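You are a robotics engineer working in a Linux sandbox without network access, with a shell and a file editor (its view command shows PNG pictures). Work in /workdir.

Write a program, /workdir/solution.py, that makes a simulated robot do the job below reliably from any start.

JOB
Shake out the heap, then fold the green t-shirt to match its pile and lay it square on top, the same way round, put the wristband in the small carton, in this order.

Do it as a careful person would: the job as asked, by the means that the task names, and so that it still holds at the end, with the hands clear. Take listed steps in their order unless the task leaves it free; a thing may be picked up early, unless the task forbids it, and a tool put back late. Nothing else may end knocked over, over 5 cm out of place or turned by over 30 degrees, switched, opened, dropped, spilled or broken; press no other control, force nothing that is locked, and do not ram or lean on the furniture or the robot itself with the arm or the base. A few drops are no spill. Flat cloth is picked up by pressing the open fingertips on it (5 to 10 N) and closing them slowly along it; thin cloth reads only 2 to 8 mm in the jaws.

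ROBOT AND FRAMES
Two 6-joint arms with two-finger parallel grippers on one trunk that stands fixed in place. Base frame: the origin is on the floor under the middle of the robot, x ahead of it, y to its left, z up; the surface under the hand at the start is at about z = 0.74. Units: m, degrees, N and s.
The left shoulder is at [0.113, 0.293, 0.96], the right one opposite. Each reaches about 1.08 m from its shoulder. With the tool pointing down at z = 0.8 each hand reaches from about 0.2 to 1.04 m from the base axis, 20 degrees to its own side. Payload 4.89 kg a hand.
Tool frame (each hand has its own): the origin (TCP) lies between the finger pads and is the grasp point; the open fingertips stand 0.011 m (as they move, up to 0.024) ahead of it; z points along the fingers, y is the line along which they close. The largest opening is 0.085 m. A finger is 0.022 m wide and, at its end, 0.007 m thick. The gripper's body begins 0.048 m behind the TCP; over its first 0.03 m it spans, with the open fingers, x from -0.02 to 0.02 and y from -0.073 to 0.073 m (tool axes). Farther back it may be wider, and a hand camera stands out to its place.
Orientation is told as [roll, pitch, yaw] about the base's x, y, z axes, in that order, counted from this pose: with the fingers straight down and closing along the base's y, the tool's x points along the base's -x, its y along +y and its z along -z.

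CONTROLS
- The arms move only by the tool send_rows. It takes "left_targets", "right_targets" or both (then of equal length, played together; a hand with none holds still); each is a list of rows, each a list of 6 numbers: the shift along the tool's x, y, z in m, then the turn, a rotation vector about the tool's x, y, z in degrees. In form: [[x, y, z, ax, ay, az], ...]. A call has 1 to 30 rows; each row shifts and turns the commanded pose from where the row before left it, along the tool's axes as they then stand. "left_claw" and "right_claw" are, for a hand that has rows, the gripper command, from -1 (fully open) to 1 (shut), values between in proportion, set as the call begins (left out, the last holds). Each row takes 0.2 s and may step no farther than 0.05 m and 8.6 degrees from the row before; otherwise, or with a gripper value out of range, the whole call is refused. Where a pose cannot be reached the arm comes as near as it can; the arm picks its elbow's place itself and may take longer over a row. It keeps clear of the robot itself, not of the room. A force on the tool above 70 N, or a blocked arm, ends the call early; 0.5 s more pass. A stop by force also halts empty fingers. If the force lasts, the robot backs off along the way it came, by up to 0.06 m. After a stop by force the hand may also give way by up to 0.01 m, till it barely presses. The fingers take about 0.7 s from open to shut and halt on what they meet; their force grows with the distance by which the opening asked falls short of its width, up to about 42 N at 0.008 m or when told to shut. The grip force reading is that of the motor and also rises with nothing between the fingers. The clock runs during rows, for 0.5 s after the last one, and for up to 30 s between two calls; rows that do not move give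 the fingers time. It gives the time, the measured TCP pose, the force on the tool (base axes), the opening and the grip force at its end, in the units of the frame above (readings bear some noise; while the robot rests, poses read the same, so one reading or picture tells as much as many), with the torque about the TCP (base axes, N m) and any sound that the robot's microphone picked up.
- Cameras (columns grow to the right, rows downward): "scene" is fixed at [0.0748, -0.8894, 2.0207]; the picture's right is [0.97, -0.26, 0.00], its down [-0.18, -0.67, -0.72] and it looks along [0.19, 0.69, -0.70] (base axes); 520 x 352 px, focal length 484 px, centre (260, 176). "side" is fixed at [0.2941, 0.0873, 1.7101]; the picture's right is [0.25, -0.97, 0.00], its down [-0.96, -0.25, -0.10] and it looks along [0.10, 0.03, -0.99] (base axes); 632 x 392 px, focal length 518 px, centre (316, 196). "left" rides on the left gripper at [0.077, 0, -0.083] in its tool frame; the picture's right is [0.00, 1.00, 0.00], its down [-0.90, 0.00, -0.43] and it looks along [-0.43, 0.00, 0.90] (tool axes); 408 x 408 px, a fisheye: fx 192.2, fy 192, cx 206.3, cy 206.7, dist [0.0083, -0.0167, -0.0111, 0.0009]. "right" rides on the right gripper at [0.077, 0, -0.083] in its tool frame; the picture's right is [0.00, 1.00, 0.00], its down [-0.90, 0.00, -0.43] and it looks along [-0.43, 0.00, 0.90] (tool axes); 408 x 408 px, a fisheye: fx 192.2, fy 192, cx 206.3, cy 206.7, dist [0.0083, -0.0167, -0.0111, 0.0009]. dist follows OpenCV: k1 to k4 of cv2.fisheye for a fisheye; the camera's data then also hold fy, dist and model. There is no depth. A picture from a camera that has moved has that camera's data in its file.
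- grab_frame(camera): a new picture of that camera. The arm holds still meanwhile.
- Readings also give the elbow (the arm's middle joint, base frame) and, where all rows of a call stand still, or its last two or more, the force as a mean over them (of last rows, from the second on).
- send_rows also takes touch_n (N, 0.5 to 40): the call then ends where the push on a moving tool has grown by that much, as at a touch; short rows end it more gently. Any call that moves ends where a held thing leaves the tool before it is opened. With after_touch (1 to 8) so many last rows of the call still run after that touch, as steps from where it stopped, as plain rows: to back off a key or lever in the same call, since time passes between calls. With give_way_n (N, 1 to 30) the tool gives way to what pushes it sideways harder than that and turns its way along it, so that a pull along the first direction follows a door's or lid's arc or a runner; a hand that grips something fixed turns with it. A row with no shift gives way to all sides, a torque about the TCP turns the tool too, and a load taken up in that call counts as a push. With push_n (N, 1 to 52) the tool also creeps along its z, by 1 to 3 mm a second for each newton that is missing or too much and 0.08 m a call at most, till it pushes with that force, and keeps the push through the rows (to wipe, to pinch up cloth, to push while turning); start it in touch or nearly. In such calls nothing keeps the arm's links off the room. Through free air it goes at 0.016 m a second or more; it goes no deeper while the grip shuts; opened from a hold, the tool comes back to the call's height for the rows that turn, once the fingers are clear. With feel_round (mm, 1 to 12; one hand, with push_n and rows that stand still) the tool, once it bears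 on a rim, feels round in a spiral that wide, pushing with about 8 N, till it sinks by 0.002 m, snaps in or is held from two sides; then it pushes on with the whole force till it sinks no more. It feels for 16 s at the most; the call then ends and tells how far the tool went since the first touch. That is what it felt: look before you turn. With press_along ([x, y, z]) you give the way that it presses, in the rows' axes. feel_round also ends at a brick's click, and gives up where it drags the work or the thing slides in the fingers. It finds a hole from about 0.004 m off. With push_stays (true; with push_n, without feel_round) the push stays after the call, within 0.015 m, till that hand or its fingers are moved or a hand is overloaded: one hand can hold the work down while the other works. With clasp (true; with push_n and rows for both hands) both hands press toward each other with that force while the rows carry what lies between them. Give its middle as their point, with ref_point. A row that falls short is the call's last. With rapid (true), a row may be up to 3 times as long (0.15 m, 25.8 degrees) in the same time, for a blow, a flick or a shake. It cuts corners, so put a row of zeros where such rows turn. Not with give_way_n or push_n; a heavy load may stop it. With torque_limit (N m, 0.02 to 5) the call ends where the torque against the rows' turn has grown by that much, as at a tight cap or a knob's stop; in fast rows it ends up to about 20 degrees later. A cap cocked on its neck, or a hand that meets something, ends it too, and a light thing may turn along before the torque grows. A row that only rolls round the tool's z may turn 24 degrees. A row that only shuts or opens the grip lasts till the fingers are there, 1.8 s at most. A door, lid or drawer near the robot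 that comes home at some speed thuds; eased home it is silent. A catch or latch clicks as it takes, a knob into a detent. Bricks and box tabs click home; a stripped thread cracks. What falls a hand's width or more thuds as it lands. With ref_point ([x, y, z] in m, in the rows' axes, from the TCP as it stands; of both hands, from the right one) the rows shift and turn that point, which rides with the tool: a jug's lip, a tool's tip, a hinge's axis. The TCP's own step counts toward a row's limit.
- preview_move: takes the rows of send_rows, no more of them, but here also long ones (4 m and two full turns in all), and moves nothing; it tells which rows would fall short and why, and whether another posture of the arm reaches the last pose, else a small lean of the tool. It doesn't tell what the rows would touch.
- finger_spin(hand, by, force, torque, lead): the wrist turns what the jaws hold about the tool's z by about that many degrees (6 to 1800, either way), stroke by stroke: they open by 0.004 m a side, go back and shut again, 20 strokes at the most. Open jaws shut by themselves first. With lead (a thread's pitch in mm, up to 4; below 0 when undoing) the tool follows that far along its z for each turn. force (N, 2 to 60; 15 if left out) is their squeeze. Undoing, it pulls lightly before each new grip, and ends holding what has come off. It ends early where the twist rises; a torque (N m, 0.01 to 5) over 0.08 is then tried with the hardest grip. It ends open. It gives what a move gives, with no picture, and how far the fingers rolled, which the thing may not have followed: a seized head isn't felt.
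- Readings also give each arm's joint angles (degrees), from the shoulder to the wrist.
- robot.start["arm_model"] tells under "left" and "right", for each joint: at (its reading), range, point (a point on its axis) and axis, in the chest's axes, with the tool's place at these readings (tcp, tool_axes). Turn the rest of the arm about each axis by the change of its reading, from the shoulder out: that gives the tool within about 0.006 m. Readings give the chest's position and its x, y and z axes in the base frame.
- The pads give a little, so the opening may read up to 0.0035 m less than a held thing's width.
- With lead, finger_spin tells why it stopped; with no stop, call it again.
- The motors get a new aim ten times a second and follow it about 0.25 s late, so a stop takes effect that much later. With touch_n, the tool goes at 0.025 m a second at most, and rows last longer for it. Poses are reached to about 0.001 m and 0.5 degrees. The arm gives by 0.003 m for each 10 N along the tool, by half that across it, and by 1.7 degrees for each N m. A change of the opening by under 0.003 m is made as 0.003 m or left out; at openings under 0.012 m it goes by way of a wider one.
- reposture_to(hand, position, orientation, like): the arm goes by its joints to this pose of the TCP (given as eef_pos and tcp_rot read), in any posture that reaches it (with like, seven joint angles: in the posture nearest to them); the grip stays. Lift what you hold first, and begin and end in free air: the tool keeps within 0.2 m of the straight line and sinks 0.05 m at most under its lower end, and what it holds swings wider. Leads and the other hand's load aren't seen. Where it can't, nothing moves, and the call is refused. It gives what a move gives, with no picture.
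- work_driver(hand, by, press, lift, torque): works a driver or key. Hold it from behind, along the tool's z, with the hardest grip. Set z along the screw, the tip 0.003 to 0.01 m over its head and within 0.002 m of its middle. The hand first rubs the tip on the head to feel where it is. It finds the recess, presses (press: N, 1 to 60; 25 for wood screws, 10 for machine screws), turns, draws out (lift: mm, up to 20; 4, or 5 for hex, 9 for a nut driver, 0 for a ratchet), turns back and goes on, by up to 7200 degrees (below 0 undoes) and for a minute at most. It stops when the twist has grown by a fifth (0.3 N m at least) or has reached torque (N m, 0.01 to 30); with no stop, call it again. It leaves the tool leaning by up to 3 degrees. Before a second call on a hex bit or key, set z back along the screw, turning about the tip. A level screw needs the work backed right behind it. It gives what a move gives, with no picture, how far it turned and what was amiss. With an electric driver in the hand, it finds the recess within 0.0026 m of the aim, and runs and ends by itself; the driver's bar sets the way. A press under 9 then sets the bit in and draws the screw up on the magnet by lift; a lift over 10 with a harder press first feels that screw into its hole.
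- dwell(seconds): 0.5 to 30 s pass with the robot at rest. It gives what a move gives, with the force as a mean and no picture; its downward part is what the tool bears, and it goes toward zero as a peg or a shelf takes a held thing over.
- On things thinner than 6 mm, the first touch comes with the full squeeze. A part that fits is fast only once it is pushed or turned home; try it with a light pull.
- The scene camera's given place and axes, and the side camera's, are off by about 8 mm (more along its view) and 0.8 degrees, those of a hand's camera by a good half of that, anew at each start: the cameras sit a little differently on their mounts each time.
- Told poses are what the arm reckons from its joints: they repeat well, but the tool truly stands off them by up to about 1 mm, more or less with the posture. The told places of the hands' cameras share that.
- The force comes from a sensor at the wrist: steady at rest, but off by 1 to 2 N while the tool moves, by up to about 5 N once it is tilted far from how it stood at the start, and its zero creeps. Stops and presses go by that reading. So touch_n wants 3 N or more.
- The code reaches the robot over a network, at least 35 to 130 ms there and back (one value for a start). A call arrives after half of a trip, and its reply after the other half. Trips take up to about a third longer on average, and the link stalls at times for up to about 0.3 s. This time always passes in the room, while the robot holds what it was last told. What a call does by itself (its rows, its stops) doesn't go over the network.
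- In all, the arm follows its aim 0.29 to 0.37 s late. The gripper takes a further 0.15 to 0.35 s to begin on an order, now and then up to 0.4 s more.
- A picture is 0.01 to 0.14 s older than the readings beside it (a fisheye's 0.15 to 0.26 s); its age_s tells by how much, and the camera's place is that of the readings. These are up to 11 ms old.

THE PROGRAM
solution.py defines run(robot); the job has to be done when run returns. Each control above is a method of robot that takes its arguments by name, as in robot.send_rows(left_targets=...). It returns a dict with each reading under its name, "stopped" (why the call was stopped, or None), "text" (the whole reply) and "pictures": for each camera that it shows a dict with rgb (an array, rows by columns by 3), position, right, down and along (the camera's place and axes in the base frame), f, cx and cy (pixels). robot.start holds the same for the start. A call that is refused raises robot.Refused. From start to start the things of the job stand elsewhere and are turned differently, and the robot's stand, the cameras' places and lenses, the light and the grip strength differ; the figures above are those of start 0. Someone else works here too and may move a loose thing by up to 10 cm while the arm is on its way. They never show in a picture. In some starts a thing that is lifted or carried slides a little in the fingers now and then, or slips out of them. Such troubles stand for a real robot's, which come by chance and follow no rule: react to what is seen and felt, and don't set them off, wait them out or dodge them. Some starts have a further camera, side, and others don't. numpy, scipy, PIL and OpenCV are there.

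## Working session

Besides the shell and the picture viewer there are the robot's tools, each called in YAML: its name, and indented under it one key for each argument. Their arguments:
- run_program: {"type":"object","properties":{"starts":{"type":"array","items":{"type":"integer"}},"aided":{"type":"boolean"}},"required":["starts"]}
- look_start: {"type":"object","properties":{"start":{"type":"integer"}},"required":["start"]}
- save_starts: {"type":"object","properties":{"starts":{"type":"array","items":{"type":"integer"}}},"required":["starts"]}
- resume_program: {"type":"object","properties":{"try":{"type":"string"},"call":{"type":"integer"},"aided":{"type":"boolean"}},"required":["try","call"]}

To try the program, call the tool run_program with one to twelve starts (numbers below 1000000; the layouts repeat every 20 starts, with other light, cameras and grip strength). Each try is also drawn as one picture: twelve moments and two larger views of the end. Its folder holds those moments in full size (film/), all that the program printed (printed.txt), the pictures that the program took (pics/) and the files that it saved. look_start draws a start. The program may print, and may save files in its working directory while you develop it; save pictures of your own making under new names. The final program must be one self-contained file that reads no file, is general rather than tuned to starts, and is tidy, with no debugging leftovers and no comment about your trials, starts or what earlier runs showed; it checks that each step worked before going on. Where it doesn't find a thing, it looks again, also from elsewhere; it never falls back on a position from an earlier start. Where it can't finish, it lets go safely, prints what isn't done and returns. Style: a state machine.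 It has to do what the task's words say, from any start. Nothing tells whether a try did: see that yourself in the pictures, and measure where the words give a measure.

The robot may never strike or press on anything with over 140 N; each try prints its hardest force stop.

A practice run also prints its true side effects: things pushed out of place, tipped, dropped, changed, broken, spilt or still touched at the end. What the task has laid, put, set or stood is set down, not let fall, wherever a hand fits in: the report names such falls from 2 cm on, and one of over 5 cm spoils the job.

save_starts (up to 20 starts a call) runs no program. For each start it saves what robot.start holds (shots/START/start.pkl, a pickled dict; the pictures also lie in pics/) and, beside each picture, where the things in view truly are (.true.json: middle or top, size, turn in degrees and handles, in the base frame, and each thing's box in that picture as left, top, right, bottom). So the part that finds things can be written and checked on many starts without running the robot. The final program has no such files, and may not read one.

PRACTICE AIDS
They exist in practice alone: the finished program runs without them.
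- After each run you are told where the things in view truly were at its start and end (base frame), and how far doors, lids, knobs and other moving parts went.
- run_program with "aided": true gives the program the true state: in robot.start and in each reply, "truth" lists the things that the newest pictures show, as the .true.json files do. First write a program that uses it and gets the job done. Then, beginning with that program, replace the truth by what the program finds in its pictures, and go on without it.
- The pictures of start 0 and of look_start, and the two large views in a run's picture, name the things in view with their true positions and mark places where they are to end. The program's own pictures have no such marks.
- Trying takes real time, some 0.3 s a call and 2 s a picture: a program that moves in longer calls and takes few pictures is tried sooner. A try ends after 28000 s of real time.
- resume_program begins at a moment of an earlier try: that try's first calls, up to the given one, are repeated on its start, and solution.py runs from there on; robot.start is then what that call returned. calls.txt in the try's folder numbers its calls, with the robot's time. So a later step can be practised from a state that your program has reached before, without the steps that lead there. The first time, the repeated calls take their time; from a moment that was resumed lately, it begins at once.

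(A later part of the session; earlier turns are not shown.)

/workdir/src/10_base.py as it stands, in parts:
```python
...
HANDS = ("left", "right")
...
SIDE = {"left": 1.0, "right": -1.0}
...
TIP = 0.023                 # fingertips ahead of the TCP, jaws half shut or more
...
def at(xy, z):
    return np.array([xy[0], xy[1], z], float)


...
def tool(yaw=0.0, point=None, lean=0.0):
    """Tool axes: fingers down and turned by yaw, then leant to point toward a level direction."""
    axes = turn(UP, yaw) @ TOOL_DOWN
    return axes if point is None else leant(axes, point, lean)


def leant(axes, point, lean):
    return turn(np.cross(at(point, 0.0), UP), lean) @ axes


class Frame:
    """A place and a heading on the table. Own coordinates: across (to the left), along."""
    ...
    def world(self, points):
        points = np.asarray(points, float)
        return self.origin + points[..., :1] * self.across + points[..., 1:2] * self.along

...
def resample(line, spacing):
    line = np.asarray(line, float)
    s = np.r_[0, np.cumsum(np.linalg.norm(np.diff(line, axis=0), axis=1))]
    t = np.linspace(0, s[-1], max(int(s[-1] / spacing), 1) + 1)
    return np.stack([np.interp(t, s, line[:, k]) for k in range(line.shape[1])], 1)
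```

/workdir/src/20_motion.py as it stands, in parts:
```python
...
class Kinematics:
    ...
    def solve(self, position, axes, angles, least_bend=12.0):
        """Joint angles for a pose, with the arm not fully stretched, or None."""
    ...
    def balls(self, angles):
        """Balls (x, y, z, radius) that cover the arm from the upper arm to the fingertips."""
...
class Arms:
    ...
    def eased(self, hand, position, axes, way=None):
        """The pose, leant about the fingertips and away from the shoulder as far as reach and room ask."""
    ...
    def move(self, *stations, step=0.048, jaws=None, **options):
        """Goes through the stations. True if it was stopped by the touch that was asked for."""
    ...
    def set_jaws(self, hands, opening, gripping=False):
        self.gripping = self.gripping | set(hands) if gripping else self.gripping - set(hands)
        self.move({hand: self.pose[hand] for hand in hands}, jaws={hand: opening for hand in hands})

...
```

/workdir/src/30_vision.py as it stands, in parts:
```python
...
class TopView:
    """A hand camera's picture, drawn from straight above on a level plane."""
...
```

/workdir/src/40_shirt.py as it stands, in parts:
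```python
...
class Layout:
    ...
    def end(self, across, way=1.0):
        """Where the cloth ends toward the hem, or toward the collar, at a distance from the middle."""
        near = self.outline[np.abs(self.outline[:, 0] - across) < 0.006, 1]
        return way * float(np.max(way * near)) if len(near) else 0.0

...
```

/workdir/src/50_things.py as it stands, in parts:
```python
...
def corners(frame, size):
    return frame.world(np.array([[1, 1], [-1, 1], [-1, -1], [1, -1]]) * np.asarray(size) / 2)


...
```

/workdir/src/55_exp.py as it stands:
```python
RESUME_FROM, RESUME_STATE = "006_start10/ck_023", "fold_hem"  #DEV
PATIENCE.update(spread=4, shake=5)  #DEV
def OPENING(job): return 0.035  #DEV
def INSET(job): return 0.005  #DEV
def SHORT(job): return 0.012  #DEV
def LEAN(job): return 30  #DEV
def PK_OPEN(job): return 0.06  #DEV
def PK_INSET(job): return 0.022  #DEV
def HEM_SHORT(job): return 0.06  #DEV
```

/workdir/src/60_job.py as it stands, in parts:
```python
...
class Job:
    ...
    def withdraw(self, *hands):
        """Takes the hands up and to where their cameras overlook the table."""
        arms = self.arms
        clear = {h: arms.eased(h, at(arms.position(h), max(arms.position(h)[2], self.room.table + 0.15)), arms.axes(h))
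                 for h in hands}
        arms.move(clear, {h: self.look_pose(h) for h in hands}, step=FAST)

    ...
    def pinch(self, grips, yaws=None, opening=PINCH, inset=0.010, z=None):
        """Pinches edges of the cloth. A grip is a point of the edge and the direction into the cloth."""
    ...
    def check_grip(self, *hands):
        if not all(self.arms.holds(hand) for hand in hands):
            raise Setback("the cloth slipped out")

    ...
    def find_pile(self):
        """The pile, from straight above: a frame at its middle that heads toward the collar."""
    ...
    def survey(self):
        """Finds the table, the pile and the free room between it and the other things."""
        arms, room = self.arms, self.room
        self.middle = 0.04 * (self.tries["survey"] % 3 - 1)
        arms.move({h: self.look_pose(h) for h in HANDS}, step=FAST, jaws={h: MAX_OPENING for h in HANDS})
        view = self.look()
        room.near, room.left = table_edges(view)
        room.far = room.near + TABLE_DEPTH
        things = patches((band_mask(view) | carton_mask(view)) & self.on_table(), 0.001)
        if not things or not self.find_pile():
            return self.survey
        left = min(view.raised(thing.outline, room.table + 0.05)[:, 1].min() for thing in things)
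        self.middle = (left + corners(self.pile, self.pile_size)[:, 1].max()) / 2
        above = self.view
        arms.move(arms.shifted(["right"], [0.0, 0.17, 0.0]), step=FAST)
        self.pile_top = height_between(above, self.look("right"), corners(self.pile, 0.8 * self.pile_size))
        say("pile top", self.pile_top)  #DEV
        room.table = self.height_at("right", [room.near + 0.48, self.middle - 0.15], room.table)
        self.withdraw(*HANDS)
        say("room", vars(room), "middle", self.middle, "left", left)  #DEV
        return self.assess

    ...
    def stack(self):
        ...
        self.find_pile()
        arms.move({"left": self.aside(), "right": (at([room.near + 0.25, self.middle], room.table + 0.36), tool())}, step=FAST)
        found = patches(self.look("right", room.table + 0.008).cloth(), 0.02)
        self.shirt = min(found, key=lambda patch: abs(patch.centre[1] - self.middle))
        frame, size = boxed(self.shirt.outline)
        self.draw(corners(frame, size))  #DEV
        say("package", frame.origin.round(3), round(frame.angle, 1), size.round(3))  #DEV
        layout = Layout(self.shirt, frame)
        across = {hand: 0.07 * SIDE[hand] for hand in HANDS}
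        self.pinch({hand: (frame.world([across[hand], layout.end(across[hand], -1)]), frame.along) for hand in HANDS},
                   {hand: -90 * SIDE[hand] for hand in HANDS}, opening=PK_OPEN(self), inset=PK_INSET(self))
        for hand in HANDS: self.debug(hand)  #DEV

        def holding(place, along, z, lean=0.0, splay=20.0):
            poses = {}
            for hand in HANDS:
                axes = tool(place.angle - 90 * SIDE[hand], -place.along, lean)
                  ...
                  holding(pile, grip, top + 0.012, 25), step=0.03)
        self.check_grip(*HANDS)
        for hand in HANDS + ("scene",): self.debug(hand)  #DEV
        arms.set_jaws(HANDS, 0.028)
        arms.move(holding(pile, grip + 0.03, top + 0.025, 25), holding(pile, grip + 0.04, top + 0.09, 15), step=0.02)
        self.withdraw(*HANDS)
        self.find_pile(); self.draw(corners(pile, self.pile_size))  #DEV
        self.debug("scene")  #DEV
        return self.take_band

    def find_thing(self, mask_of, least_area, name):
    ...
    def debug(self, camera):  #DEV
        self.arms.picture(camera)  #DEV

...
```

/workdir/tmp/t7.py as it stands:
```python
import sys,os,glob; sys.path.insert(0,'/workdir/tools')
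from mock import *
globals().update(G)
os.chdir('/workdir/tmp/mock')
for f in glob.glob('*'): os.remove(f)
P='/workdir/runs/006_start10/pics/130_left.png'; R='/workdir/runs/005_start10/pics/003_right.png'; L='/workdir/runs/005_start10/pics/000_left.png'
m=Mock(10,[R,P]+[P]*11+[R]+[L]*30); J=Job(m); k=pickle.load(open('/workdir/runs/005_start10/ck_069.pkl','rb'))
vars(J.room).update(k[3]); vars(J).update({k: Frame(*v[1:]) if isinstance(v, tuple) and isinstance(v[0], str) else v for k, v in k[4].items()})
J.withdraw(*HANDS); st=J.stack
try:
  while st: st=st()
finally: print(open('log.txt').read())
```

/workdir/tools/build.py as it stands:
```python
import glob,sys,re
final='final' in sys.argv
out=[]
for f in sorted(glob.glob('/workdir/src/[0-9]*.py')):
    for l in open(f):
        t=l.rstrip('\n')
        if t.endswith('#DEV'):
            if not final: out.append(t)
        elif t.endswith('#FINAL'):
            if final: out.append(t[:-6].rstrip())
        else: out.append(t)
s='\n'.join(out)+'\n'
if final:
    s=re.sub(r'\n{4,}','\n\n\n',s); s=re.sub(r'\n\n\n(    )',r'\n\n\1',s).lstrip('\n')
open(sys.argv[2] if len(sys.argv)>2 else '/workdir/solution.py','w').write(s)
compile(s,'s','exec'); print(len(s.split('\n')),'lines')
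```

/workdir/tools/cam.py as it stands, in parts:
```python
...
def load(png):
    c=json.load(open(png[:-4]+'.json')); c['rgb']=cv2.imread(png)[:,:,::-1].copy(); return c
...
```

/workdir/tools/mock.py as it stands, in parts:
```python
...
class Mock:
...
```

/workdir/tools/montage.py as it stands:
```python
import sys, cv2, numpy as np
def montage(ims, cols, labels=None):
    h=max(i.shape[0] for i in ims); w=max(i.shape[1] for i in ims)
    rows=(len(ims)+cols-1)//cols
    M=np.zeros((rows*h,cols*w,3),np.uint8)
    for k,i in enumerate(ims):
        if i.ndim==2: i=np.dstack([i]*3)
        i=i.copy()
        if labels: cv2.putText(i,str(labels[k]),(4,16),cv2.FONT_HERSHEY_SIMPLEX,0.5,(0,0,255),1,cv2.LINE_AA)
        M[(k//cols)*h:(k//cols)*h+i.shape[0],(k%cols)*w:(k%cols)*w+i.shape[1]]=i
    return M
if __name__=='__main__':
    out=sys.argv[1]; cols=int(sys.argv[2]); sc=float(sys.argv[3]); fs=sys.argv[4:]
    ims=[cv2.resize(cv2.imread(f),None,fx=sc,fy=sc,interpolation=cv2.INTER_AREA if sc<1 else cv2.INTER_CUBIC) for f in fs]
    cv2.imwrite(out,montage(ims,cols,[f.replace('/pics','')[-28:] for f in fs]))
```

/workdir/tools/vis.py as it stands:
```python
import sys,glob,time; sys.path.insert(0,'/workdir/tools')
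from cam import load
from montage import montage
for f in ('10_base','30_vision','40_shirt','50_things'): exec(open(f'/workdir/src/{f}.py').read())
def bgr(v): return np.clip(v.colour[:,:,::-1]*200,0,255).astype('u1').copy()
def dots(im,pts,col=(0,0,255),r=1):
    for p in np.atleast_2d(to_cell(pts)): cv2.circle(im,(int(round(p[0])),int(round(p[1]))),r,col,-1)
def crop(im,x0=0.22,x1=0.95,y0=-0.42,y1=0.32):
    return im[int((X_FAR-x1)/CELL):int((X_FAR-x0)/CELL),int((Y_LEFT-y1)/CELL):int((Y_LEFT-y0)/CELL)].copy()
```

View /workdir/tmp/m.png

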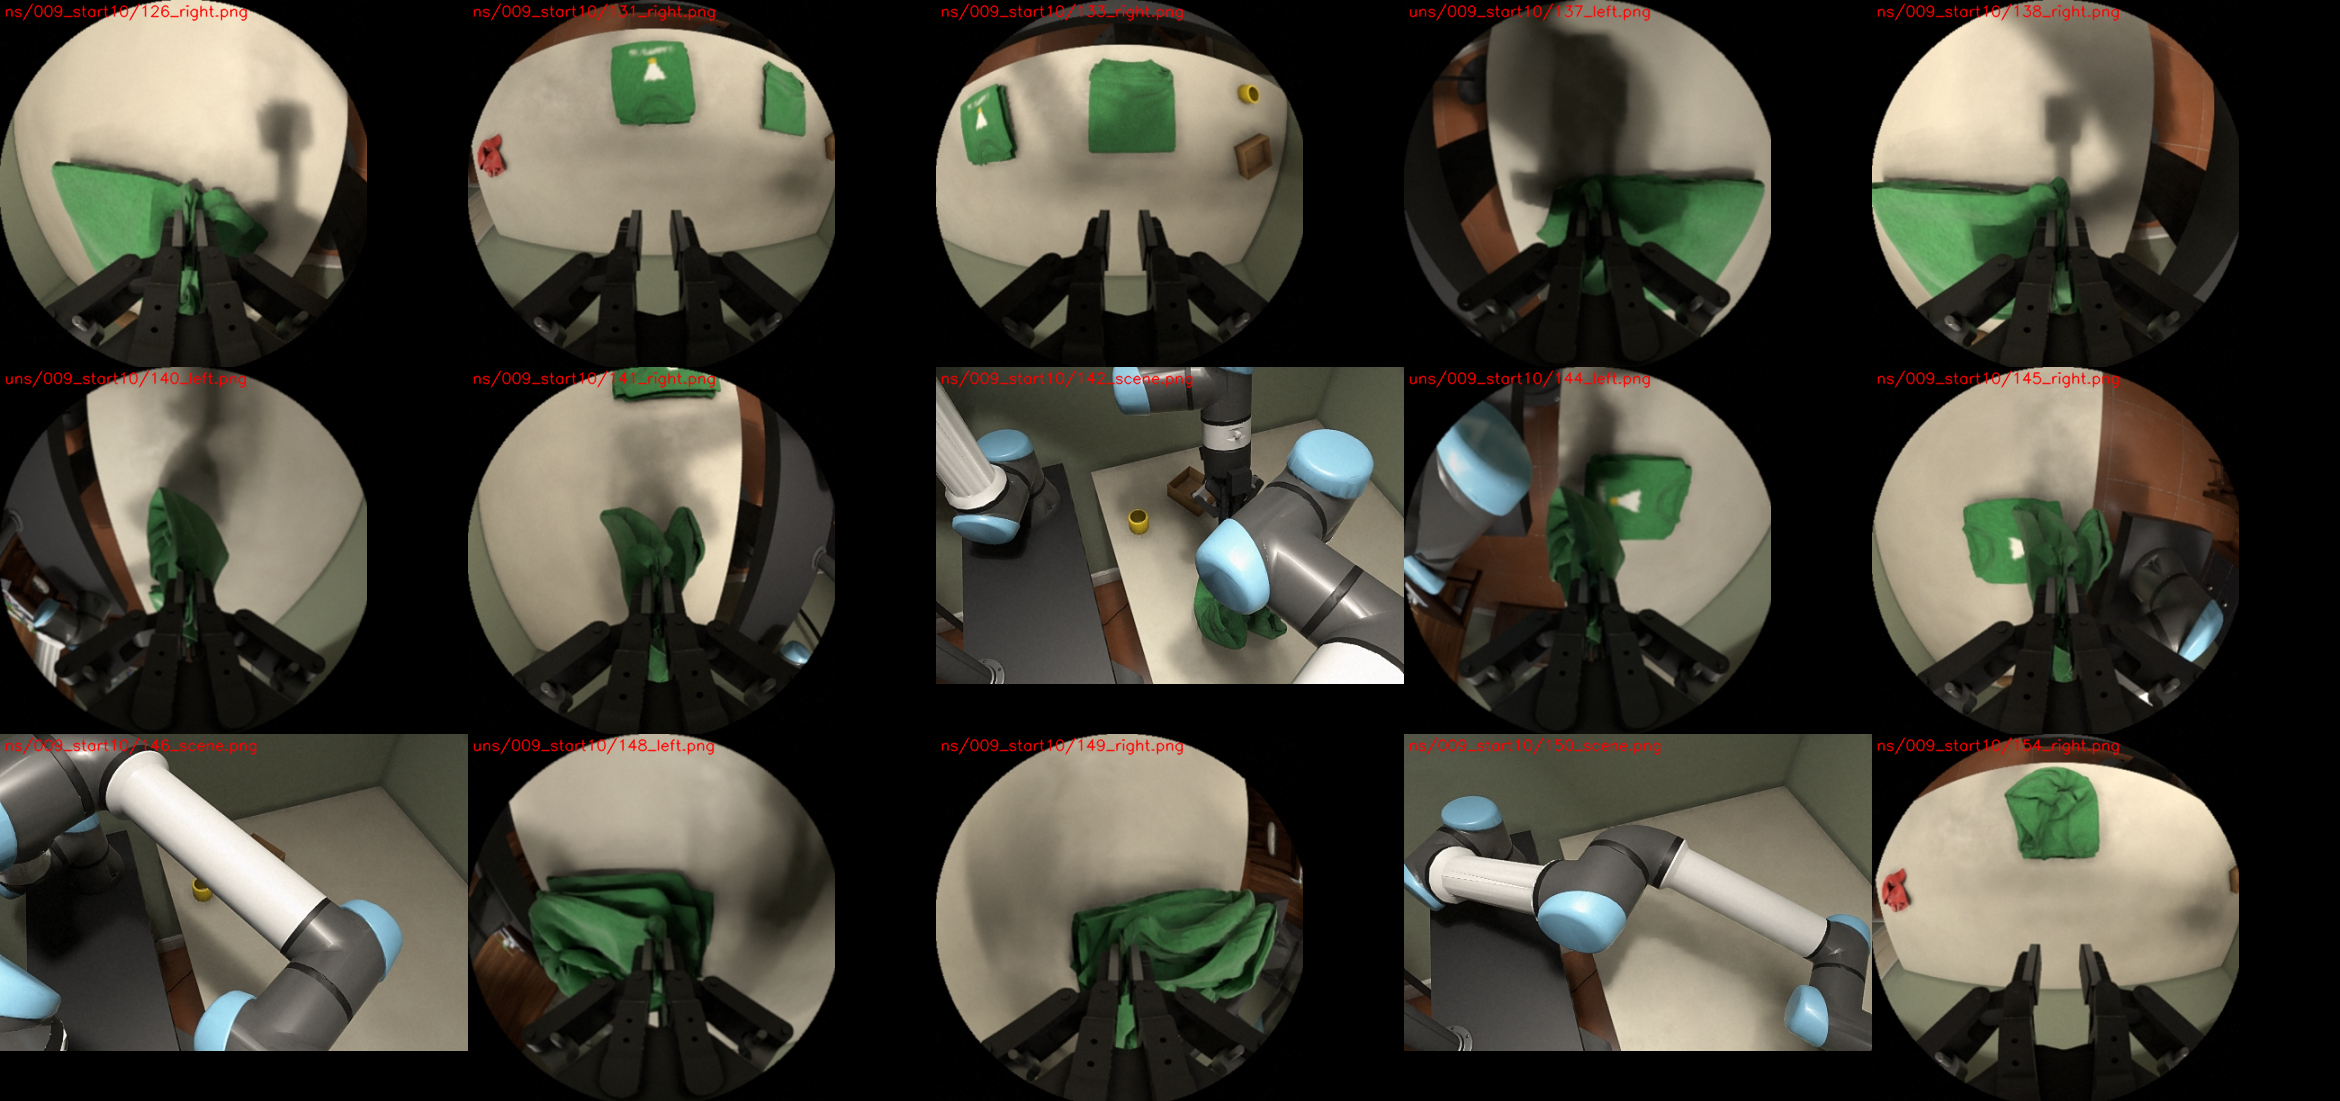

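View /workdir/runs/009_start10/film.png

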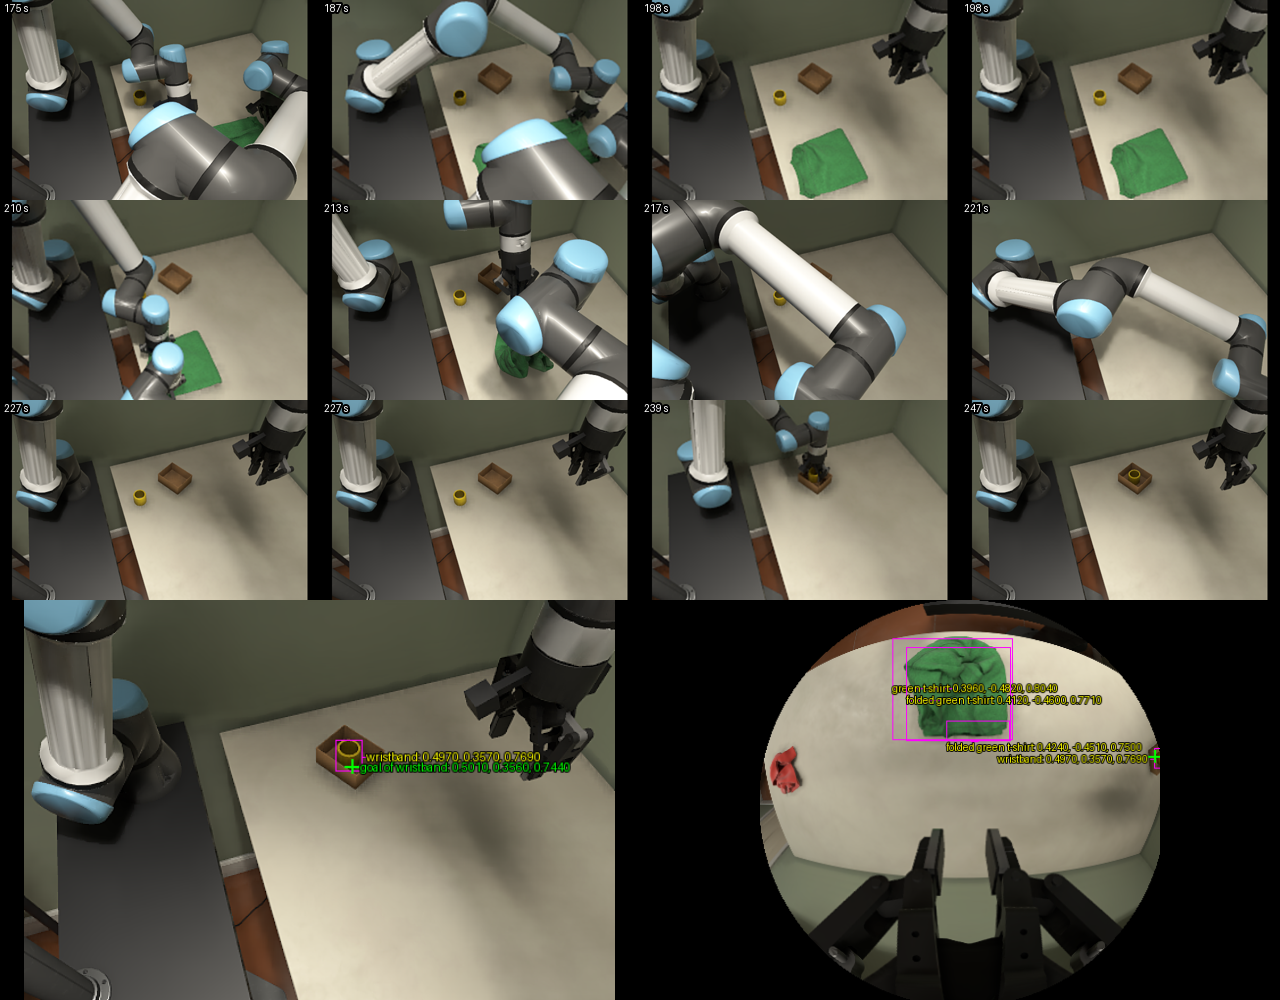

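```bash
cd /workdir && python - <<'E'
p='src/60_job.py'; s=open(p).read()
old=s[s.index("        across = {hand: 0.07 * SIDE[hand] for hand in HANDS}"):s.index("        self.withdraw(*HANDS)\n        self.find_pile(); self.draw")]
new='''        across = {hand: 0.075 * SIDE[hand] for hand in HANDS}
        self.pinch({hand: (frame.world([across[hand], layout.end(across[hand])]), -frame.along) for hand in HANDS},
                   {hand: -90 * SIDE[hand] for hand in HANDS}, opening=PK_OPEN(self), inset=PK_INSET(self))
        for hand in HANDS: self.debug(hand)  #DEV

        def holding(place, along, z, lean=0.0, splay=20.0):
            poses = {}
            for hand in HANDS:
                axes = tool(place.angle - 90 * SIDE[hand], place.along, lean)
                axes = leant(axes, -place.across, splay if hand == "left" else 0.0)
                poses[hand] = arms.eased(hand, at(place.world([across[hand], along]), z) - TIP * axes[:, 2], axes, -place.across)
            return poses

        pile, top, length = self.pile, self.pile_top, size[1]
        grip = 0.02 - length / 2
        arms.move(holding(frame, length / 2 - 0.03, room.table + 0.06, 0, 0), holding(frame, 0.0, room.table + length - 0.03, 0, 10),
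                  holding(frame, 0.0, top + length + 0.02))
        self.check_grip(*HANDS)
        for hand in HANDS + ("scene",): self.debug(hand)  #DEV
        arms.move(holding(pile, length / 2, top + length + 0.02), {"rows": 3})
        self.check_grip(*HANDS)
        for hand in HANDS + ("scene",): self.debug(hand)  #DEV
        arms.move(holding(pile, length / 2 - 0.01, top + length - 0.01), holding(pile, 0.02, top + length / 2), step=0.03)
        for hand in HANDS + ("scene",): self.debug(hand)  #DEV
        arms.move(holding(pile, grip + 0.03, top + 0.04, 5), holding(pile, grip, top + 0.012, 10), step=0.03)
        self.check_grip(*HANDS)
        for hand in HANDS + ("scene",): self.debug(hand)  #DEV
        arms.set_jaws(HANDS, 0.028)
        arms.move(holding(pile, grip - 0.025, top + 0.025, 10), holding(pile, grip - 0.025, top + 0.09, 0), step=0.02)
'''
s=s.replace(old,new)
s=s.replace("        return self.take_band\n","        return None  #DEV\n        return self.take_band\n")
open(p,'w').write(s)
p='src/55_exp.py'; s=open(p).read()
s=s.replace('"006_start10/ck_023", "fold_hem"','"006_start10/ck_023", "stack"').replace("def PK_OPEN(job): return 0.06","def PK_OPEN(job): return 0.04").replace("def PK_INSET(job): return 0.022","def PK_INSET(job): return 0.008")
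open(p,'w').write(s)
E
python tools/build.py; sed -i 's/\[P\]\*11/[P]*13/' tmp/t7.py; python tmp/t7.py 2>&1 | tail -40 | cut -c1-200; sed -n 99,103p runs/009_start10/calls.txt
```

```text
1079 lines
    #1 t2.0 r0 l [0.562, 0.004, 1.15] [0, 0, 0] w85.1 F[0, 0, 0] r [0.562, -0.456, 1.15] [0, 0, 0] w85.1 F[0, 0, 0]  
pile [ 0.407 -0.463] 5.1 [0.21  0.233] []
    #3 t3.6 r0 l [0.482, 0.284, 1.1] [0, 0, 0] w85.1 F[0, 0, 0] r [0.482, -0.046, 1.1] [0, 0, 0] w85.1 F[0, 0, 0]  
package [ 0.371 -0.029] 0.8 [0.216 0.237]
    #5 t6.4 r0 l [0.477, 0.047, 0.763] [0, 0, -89] w40.0 F[0, 0, 0] r [0.48, -0.103, 0.763] [0, 0, 91] w40.0 F[0, 0, 0]  
    #6 t7.2 r0 l [0.477, 0.047, 0.763] [0, 0, -89] w4.0 F[0, 0, 0] r [0.48, -0.103, 0.763] [0, 0, 91] w4.0 F[0, 0, 0]  
    #9 t9.4 r0 l [0.37, 0.054, 1.056] [0, -20, -89] w4.0 F[0, 0, 0] r [0.373, -0.104, 1.058] [0, 0, 91] w4.0 F[0, 0, 0]  
    #13 t12.6 r0 l [0.517, -0.37, 1.056] [0, -20, -85] w4.0 F[0, 0, 0] r [0.531, -0.527, 1.058] [0, 0, 95] w4.0 F[0, 0, 0]  
    #17 t14.6 r0 l [0.419, -0.379, 0.918] [0, -20, -85] w4.0 F[0, 0, 0] r [0.433, -0.536, 0.919] [0, 0, 95] w4.0 F[0, 0, 0]  

Traceback (most recent call last):
  File "/workdir/tmp/t7.py", line 11, in <module>
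    while st: st=st()
                 ~~^^
  File "<string>", line 984, in stack
  File "<string>", line 249, in move
Setback: the arms would meet
99 193.1 s send_rows
100 194.9 s send_rows
101 198.1 s send_rows
102 198.2 s grab_frame
103 200.8 s send_rows
```

```bash
cd /workdir && cat > tmp/t9.py <<'E'
import sys,os,glob,json; sys.path.insert(0,'/workdir/tools')
from mock import *
globals().update(G)
m=Mock(12,[]); A=m.A; A.room.near,A.room.far,A.room.left=0.23,1.03,0.545
def clr(ps):
    B=[]
    for h in HANDS:
        q=A.arm[h].solve(*ps[h],A.arm[h].home*[0,1,1,1,1,0])
        if q is None: return np.nan,None
        B.append(A.arm[h].balls(q))
    a,b=B
    D=(np.linalg.norm(a[:, None, :3] - b[None, :, :3], axis=2) - a[:, None, 3] - b[None, :, 3])
    i,j=np.unravel_index(D.argmin(),D.shape)
    return D.min(),(int(i//8),int(j//8))
for o,a in (((0.41,-0.46),7),((0.365,-0.44),-5),((0.365,-0.44),10),((0.44,-0.42),26),((0.445,-0.455),-8)):
  P=Frame(o,a); print(o,a)
  for ll,lr,lean in ((0,0,0),(20,0,0),(35,0,0),(20,15,0),(20,0,10),(35,0,10),(20,0,-15),(45,0,10)):
    out=[]
    for v,z in ((0.12,1.04),(0.02,0.92),(-0.07,0.84),(-0.10,0.80),(-0.125,0.82),(-0.125,0.9)):
        ps={}
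        for h,l in zip(HANDS,(ll,lr)):
            ax=leant(tool(a-90*SIDE[h],P.along,lean),-P.across*SIDE[h],l)
            ps[h]=at(P.world([0.075*SIDE[h],v]),z-0.01)-TIP*ax[:,2],ax
        c=clr(ps); out.append('%6.3f%s'%c)
    print('  splay',ll,lr,'lean',lean,*out)
E
python tmp/t9.py; python - <<'E'
import pickle,json,glob
for k in range(20):
    s=pickle.load(open(f'/workdir/shots/{k}/start.pkl','rb'))
    T={}
    for f in glob.glob(f'/workdir/shots/{k}/pics/*.true.json'):
        for t in json.load(open(f)) if isinstance(json.load(open(f)),list) else json.load(open(f)).get('things',[]):
            if t['name'].startswith('folded') and t['centre'][2]>0.76: T['p']=(t['centre'],round(t['yaw']+90))
    print(k,T)
E
```

```text
(0.41, -0.46) 7
  splay 0 0 lean 0    nanNone  0.020(4, 3) -0.001(4, 3) -0.010(4, 3) -0.022(3, 0) -0.018(4, 3)
  splay 20 0 lean 0  0.106(5, 5)  0.095(5, 3)  0.055(4, 0)  0.021(4, 0) -0.006(5, 0) -0.013(6, 0)
  splay 35 0 lean 0  0.133(7, 7)  0.133(7, 7)  0.059(6, 0)  0.030(5, 0)  0.000(5, 0) -0.022(6, 0)
  splay 20 15 lean 0  0.134(7, 7)  0.130(3, 0)  0.049(4, 0)  0.018(5, 0) -0.011(5, 0) -0.022(6, 0)
  splay 20 0 lean 10  0.102(5, 3)  0.085(5, 3)  0.010(4, 0) -0.024(4, 0) -0.052(5, 0) -0.057(4, 0)
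  splay 35 0 lean 10  0.133(7, 7)  0.119(3, 0)  0.025(5, 0) -0.000(5, 0) -0.018(5, 0) -0.046(6, 0)
  splay 20 0 lean -15    nanNone  0.105(5, 5)  0.091(5, 3)  0.082(6, 0)  0.046(6, 0)  0.035(6, 0)
  splay 45 0 lean 10  0.136(7, 7)  0.132(6, 0)  0.032(5, 0)  0.020(5, 0)  0.001(5, 0) -0.039(6, 0)
(0.365, -0.44) -5
  splay 0 0 lean 0    nanNone  0.032(4, 4)  0.009(4, 3) -0.014(3, 0) -0.038(5, 0) -0.041(6, 0)
  splay 20 0 lean 0  0.106(5, 5)  0.106(5, 5)  0.028(6, 0)  0.013(5, 0) -0.008(5, 0) -0.034(6, 0)
  splay 35 0 lean 0  0.133(7, 7)  0.133(6, 0)  0.039(6, 0)  0.039(5, 0)  0.022(5, 0) -0.021(6, 0)
  splay 20 15 lean 0  0.134(7, 7)  0.117(6, 0)  0.022(6, 0)  0.017(5, 0) -0.004(5, 0) -0.030(4, 0)
  splay 20 0 lean 10  0.106(5, 5)  0.096(5, 3)  0.009(4, 0)    nanNone    nanNone    nanNone
  splay 35 0 lean 10  0.133(7, 7)  0.107(6, 0)  0.029(6, 0)    nanNone    nanNone    nanNone
  splay 20 0 lean -15    nanNone  0.105(5, 5)  0.066(6, 0)  0.049(6, 0)  0.013(6, 0) -0.003(6, 0)
  splay 45 0 lean 10  0.136(7, 7)  0.108(6, 0)  0.041(6, 0)    nanNone    nanNone    nanNone
(0.365, -0.44) 10
  splay 0 0 lean 0    nanNone  0.012(4, 3) -0.013(4, 3) -0.036(3, 0) -0.065(3, 0) -0.044(6, 0)
  splay 20 0 lean 0  0.104(5, 3)  0.088(5, 3)  0.006(6, 0) -0.028(5, 0) -0.053(5, 0) -0.062(6, 0)
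  splay 35 0 lean 0  0.133(7, 7)  0.106(6, 0)  0.008(6, 0) -0.007(5, 0) -0.025(5, 0) -0.055(6, 0)
  splay 20 15 lean 0  0.134(7, 7)  0.099(6, 0) -0.002(6, 0) -0.029(5, 0) -0.050(5, 0) -0.059(6, 0)
  splay 20 0 lean 10  0.096(5, 3)  0.072(3, 0) -0.038(4, 0)    nanNone    nanNone    nanNone
  splay 35 0 lean 10  0.133(7, 7)  0.078(6, 0) -0.013(5, 0)    nanNone    nanNone    nanNone
  splay 20 0 lean -15  0.105(5, 5)  0.100(5, 3)  0.048(6, 0)  0.032(5, 0) -0.004(5, 0) -0.021(6, 0)
  splay 45 0 lean 10  0.136(7, 7)  0.076(6, 0)  0.001(5, 0)    nanNone    nanNone    nanNone
(0.44, -0.42) 26
  splay 0 0 lean 0  0.021(4, 3)  0.005(4, 3) -0.014(4, 3) -0.022(4, 3) -0.028(4, 3) -0.028(4, 3)
  splay 20 0 lean 0  0.096(5, 3)  0.082(5, 3)  0.050(4, 0)  0.013(4, 0) -0.010(4, 0)  0.004(3, 0)
  splay 35 0 lean 0  0.133(7, 7)  0.132(5, 3)  0.050(4, 0)  0.015(4, 0) -0.011(4, 0) -0.001(4, 0)
  splay 20 15 lean 0  0.134(7, 7)  0.127(3, 0)  0.042(4, 0)  0.008(4, 0) -0.013(4, 0) -0.005(4, 0)
  splay 20 0 lean 10  0.089(5, 3)  0.073(5, 3)  0.004(4, 0) -0.036(4, 0) -0.055(4, 0) -0.043(4, 0)
  splay 35 0 lean 10  0.134(7, 7)  0.103(4, 0)  0.001(4, 0) -0.031(4, 0) -0.054(4, 0) -0.052(4, 0)
  splay 20 0 lean -15  0.104(5, 3)  0.092(5, 3)  0.079(5, 3)  0.074(5, 3)  0.059(4, 0)  0.058(8, 0)
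  splay 45 0 lean 10  0.136(7, 7)  0.107(4, 0)  0.006(4, 0) -0.021(5, 0) -0.044(5, 0) -0.052(4, 0)
(0.445, -0.455) -8
  splay 0 0 lean 0    nanNone    nanNone  0.034(4, 4)  0.028(4, 3)  0.021(4, 3)  0.021(4, 3)
  splay 20 0 lean 0    nanNone  0.107(5, 5)  0.106(5, 5)  0.101(4, 0)  0.069(6, 0)  0.057(6, 0)
  splay 35 0 lean 0  0.133(7, 7)  0.133(7, 7)  0.132(6, 0)  0.114(6, 0)  0.079(6, 0)  0.061(6, 0)
  splay 20 15 lean 0    nanNone  0.134(7, 7)  0.111(6, 0)  0.092(6, 0)  0.059(6, 0)  0.045(6, 0)
  splay 20 0 lean 10    nanNone  0.106(5, 5)  0.092(4, 0)  0.066(4, 0)  0.042(5, 0)  0.029(6, 0)
  splay 35 0 lean 10  0.133(7, 7)  0.133(7, 7)  0.109(6, 0)  0.088(5, 0)  0.062(6, 0)  0.037(6, 0)
  splay 20 0 lean -15    nanNone  0.105(5, 5)  0.105(5, 5)  0.105(5, 5)  0.105(5, 5)  0.098(6, 0)
  splay 45 0 lean 10  0.136(7, 7)  0.136(7, 7)  0.115(6, 0)  0.104(5, 0)  0.072(6, 0)  0.044(6, 0)
0 {}
1 {}
2 {}
3 {}
4 {}
5 {}
6 {}
7 {}
8 {}
9 {}
10 {}
11 {}
12 {}
13 {}
14 {}
15 {}
16 {}
17 {}
18 {}
19 {}
```

```bash
cd /workdir && python - <<'E'
p='src/60_job.py'; s=open(p).read()
s=s.replace("holding(pile, grip + 0.03, top + 0.04, 5), holding(pile, grip, top + 0.012, 10)","holding(pile, grip + 0.03, top + 0.04, 0, 25), holding(pile, grip, top + 0.012, -5, 25)")
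s=s.replace("holding(pile, grip - 0.025, top + 0.025, 10), holding(pile, grip - 0.025, top + 0.09, 0)","holding(pile, grip - 0.01, top + 0.04, -10, 25), holding(pile, grip, top + 0.09, -10, 25), holding(pile, 0, top + 0.15)")
open(p,'w').write(s)
E
python tools/build.py; python tmp/t7.py 2>&1 | tail -6 | cut -c1-200
```

```text
1079 lines
    #21 t16.4 r0 l [0.303, -0.387, 0.81] [-5, -25, -85] w4.0 F[0, 0, 0] r [0.317, -0.546, 0.812] [5, 0, 95] w4.0 F[0, 0, 0]  
    #25 t17.2 r0 l [0.303, -0.387, 0.81] [-5, -25, -85] w28.0 F[0, 0, 0] r [0.317, -0.546, 0.812] [5, 0, 95] w28.0 F[0, 0, 0]  
    #26 t20.0 r0 l [0.399, -0.381, 0.949] [0, -20, -85] w28.0 F[0, 0, 0] r [0.413, -0.538, 0.95] [0, 0, 95] w28.0 F[0, 0, 0]  
    #27 t22.0 r0 l [0.562, 0.004, 1.15] [0, 0, 0] w28.0 F[0, 0, 0] r [0.562, -0.456, 1.15] [0, 0, 0] w28.0 F[0, 0, 0]  
pile [ 0.413 -0.441] 6.1 [0.222 0.231] []
```

resume_program:
  try: "009_start10"
  call: 101
  aided: true

```text
start 10: the program ran to its end; ended at 227 s after 28 calls; force stops 0; side effects: none; picture: runs/010_start10/film.png
truly, at the start (base frame, m): green t-shirt middle [0.474, -0.02, 0.775], its own corners (two of the hem, then the upper outer ends) [[0.393, -0.015, 0.742], [0.469, 0.003, 0.741], [0.491, -0.118, 0.741], [0.413, 0.053, 0.743]], the middle of its top edge [0.565, -0.073, 0.741], 17% lying open; wristband middle [0.32, 0.301, 0.765], turned -91.0 degrees; band carton top [0.501, 0.356, 0.744], turned -61.0 degrees; small carton middle [0.501, 0.356, 0.765], turned -61.0 degrees
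truly, at the end (base frame, m): green t-shirt middle [0.397, -0.464, 0.797], its own corners (two of the hem, then the upper outer ends) [[0.46, -0.383, 0.786], [0.488, -0.524, 0.792], [0.452, -0.433, 0.794], [0.429, -0.482, 0.797]], the middle of its top edge [0.53, -0.456, 0.778], 28% lying open; wristband middle [0.32, 0.301, 0.765], turned -91.0 degrees; band carton top [0.501, 0.356, 0.744], turned -61.0 degrees; folded green t-shirt middle [0.405, -0.462, 0.771], turned -83.0 degrees; folded green t-shirt middle [0.418, -0.452, 0.75], turned -86.0 degrees
Not done: shaking out the heap; folding the t-shirt; laying it on its pile; putting the wristband in the carton
```

```bash
cd /workdir; cat runs/010_start10/log.txt | grep -v truth | cut -c1-220; ls runs/010_start10/pics/*.png | tail -17 | grep -v scene > tmp/l.txt; python tools/montage.py tmp/m.png 4 1.0 $(cat tmp/l.txt)
```

```text
resumed from /workdir/runs/006_start10/ck_023.pkl
== stack t 198.1 calls 0
pile [ 0.408 -0.462] 4.8 [0.209 0.234] [([0.411, -0.461, 0.771], [0.215, 0.244, 0.021], -83.0), ([0.423, -0.452, 0.75], [0.215, 0.244, 0.021], -86.0)]
    #2 t200.9 r4 l [0.483, 0.283, 1.1] [0, 0, 0] w20.5 F[0, 0, 0] r [0.484, -0.047, 1.099] [0, 0, 0] w20.1 F[0, 0, 0] 
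package [ 0.395 -0.022] 0.0 [0.221 0.241]
    #4 t204.0 r15 l [0.507, 0.052, 0.769] [0, 0, -90] w41.0 F[-2, 2, 14] r [0.507, -0.098, 0.769] [0, 0, 90] w41.4 F[-3, -1, 16] 
    #5 t206.2 r33 l [0.505, 0.051, 0.771] [0, 0, -90] w5.7 F[-3, -1, 19] r [0.507, -0.096, 0.771] [0, 0, 90] w6.8 F[-3, 0, 22] 
    #8 t208.7 r50 l [0.396, 0.06, 1.06] [0, -20, -90] w5.7 F[0, 0, -1] r [0.397, -0.097, 1.061] [0, 0, 90] w6.1 F[0, 1, 0] 
    #12 t213.2 r76 l [0.522, -0.37, 1.061] [0, -20, -85] w5.7 F[0, 0, -1] r [0.534, -0.526, 1.061] [0, 0, 94] w6.1 F[0, 0, 0] 
    #16 t215.7 r93 l [0.422, -0.378, 0.92] [0, -20, -85] w5.7 F[0, 0, 0] r [0.434, -0.535, 0.921] [0, 0, 94] w6.1 F[0, 1, 0] 
    #20 t218.2 r112 l [0.306, -0.386, 0.816] [-4, -26, -85] w5.7 F[4, 0, 11] r [0.316, -0.545, 0.815] [5, 0, 95] w6.1 F[2, 0, 7] 
    #24 t221.3 r132 l [0.306, -0.387, 0.818] [-4, -26, -86] w27.7 F[-1, 1, 1] r [0.316, -0.545, 0.817] [5, 0, 95] w28.1 F[-1, -1, 1] 
    #25 t224.3 r138 l [0.403, -0.379, 0.95] [0, -20, -85] w27.7 F[0, 1, 0] r [0.414, -0.537, 0.95] [0, 0, 95] w28.1 F[0, 0, 0] 
    #26 t226.7 r140 l [0.563, 0.004, 1.15] [0, 0, 0] w27.7 F[0, 0, 0] r [0.563, -0.456, 1.15] [0, 0, 0] w28.1 F[0, 0, 0] 
pile [ 0.398 -0.46 ] 8.2 [0.234 0.262] [([0.405, -0.462, 0.771], [0.215, 0.244, 0.021], -83.0), ([0.418, -0.452, 0.75], [0.215, 0.244, 0.021], -86.0)]
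```

View /workdir/tmp/m.png

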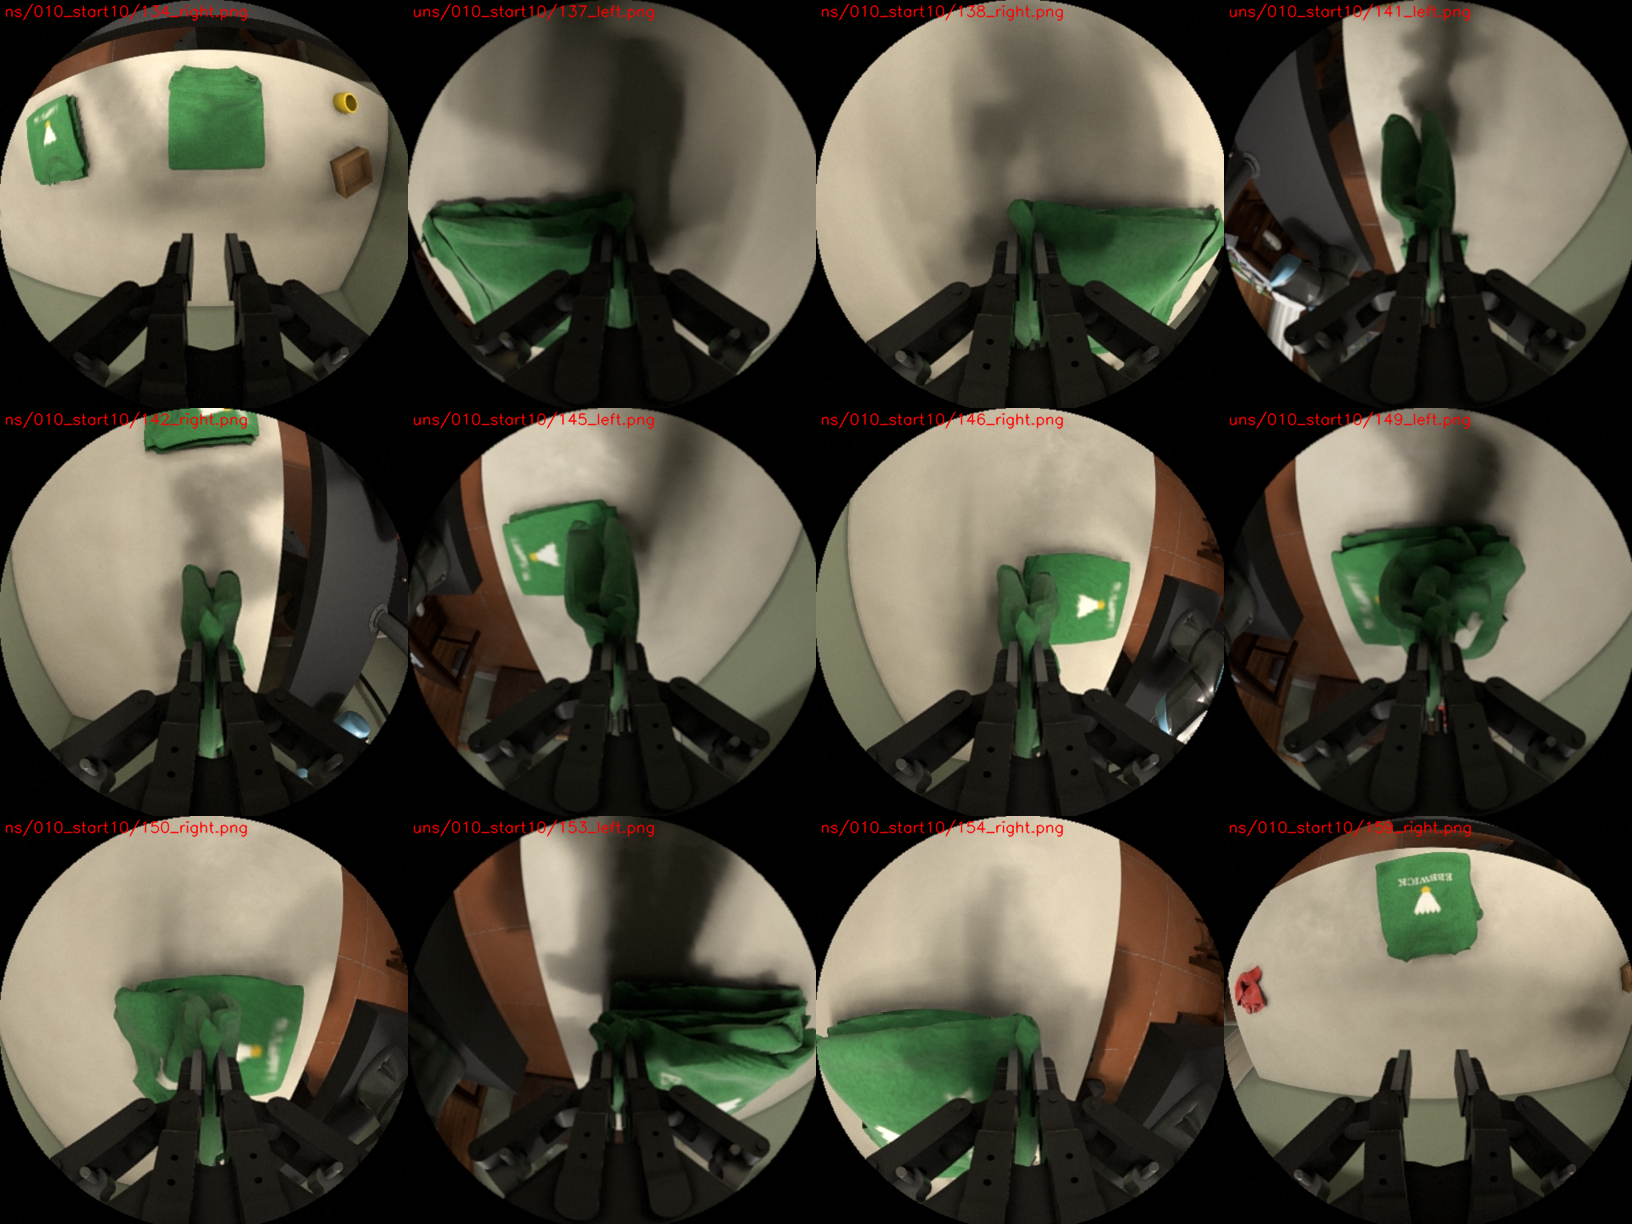

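```bash
cd /workdir && cat > tmp/t10.py <<'E'
exec(open('/workdir/tools/vis.py').read())
ims=[]
for f,z in (('runs/010_start10/pics/132_right.png',0.781),('runs/010_start10/pics/134_right.png',0.752),('runs/010_start10/pics/159_right.png',0.8)):
    v=TopView(load(f),z); im=bgr(v)
    y=-0.46 if z>0.77 else -0.02
    if z>0.77: dots(im,resample(np.vstack([corners(Frame((0.408,-0.461),7),(0.215,0.244))]*2)[:5],0.01),r=0)
    ims.append(cv2.resize(crop(im,0.22,0.6,y-0.17,y+0.17),None,fx=3.5,fy=3.5,interpolation=cv2.INTER_CUBIC))
cv2.imwrite('tmp/m.png',montage(ims,3,['']*3))
E
ls runs/010_start10/pics/*.png | tail -19 | head -3; python tmp/t10.py
```

```text
runs/010_start10/pics/132_right.png
runs/010_start10/pics/134_right.png
runs/010_start10/pics/137_left.png
```

View /workdir/tmp/m.png

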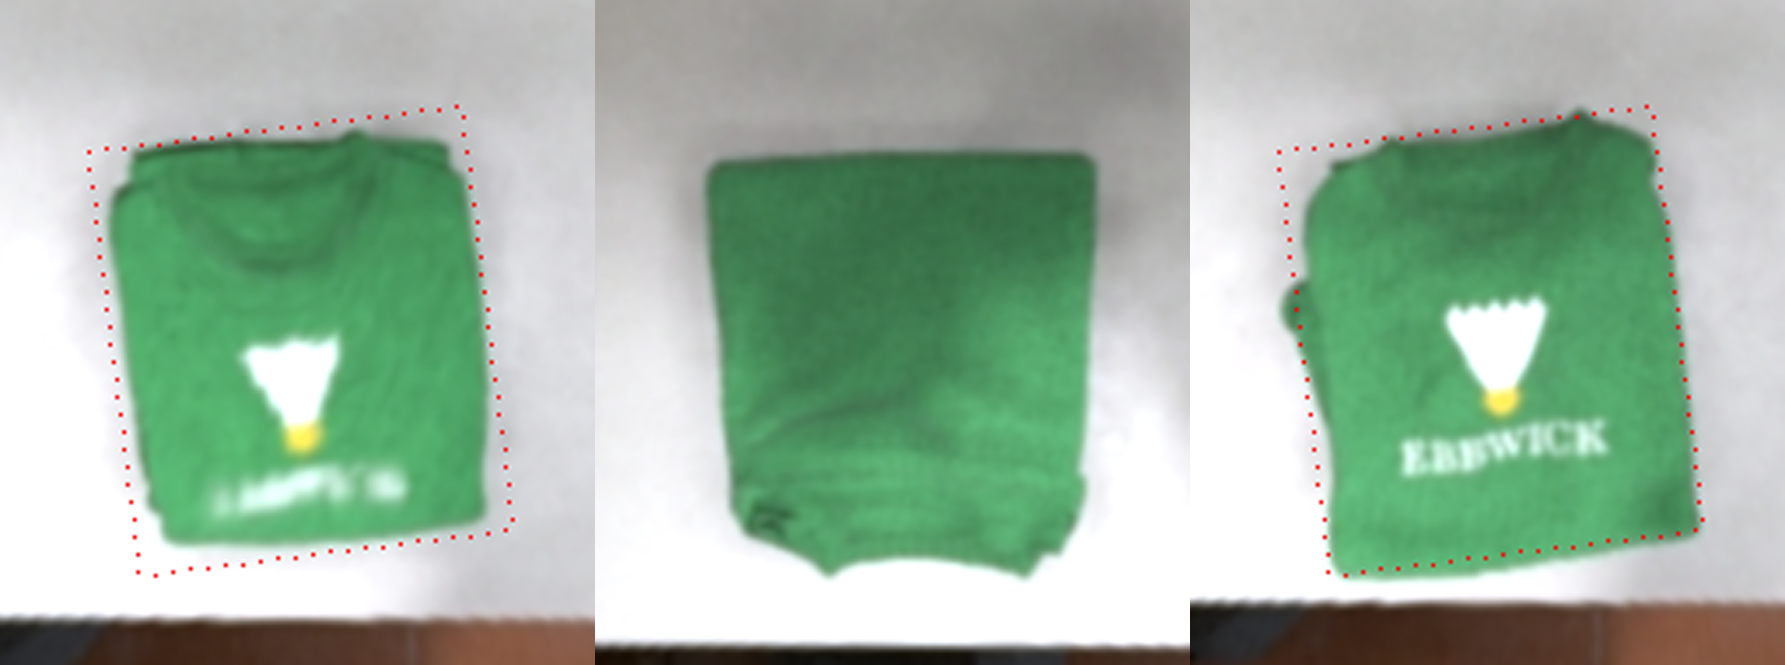

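```bash
cd /workdir
cat > tmp/t11.py <<'E'
exec(open('/workdir/tools/vis.py').read())
import re,pickle,os,json
run=sys.argv[1]; ims=[];lab=[]
for d in sorted(glob.glob(f'runs/{run}_*'),key=lambda d:int(d.split('start')[1])):
    if len(sys.argv)>2 and d.split('start')[1] not in sys.argv[2:]: continue
    for f in sorted(glob.glob(d+'/v*a.png')):
        im=cv2.imread(f); ims.append(cv2.resize(im[:,60:-40],None,fx=0.55,fy=0.55,interpolation=cv2.INTER_AREA)); lab.append(d.split('start')[1]+' '+f.split('/')[-1][:-4])
cv2.imwrite('tmp/m.png',montage(ims,9,lab)); print(len(ims))
E
python tmp/t11.py 005; ls runs/005_start10/pics | head -30; cat runs/005_start10/pics/000_left.json | head -c 600
```

```text
66
000_left.json
000_left.png
000_right.json
000_right.png
000_scene.json
000_scene.png
000_side.json
000_side.png
002_left.json
002_left.png
003_right.json
003_right.png
012_left.json
012_left.png
020_left.json
020_left.png
028_scene.json
028_scene.png
033_left.json
033_left.png
041_left.json
041_left.png
049_scene.json
049_scene.png
054_left.json
054_left.png
062_left.json
062_left.png
070_scene.json
070_scene.png
{"position": [0.3449, 0.37, 1.1289], "right": [0.001, 1.0, -0.0011], "down": [0.9021, -0.0004, 0.4315], "along": [0.4315, -0.0015, -0.9021], "f": 192.2, "cx": 206.3, "cy": 206.7, "fy": 192.0, "dist": [0.0083, -0.0167, -0.0111, 0.0009], "model": "fisheye", "age_s": 0.196}
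```

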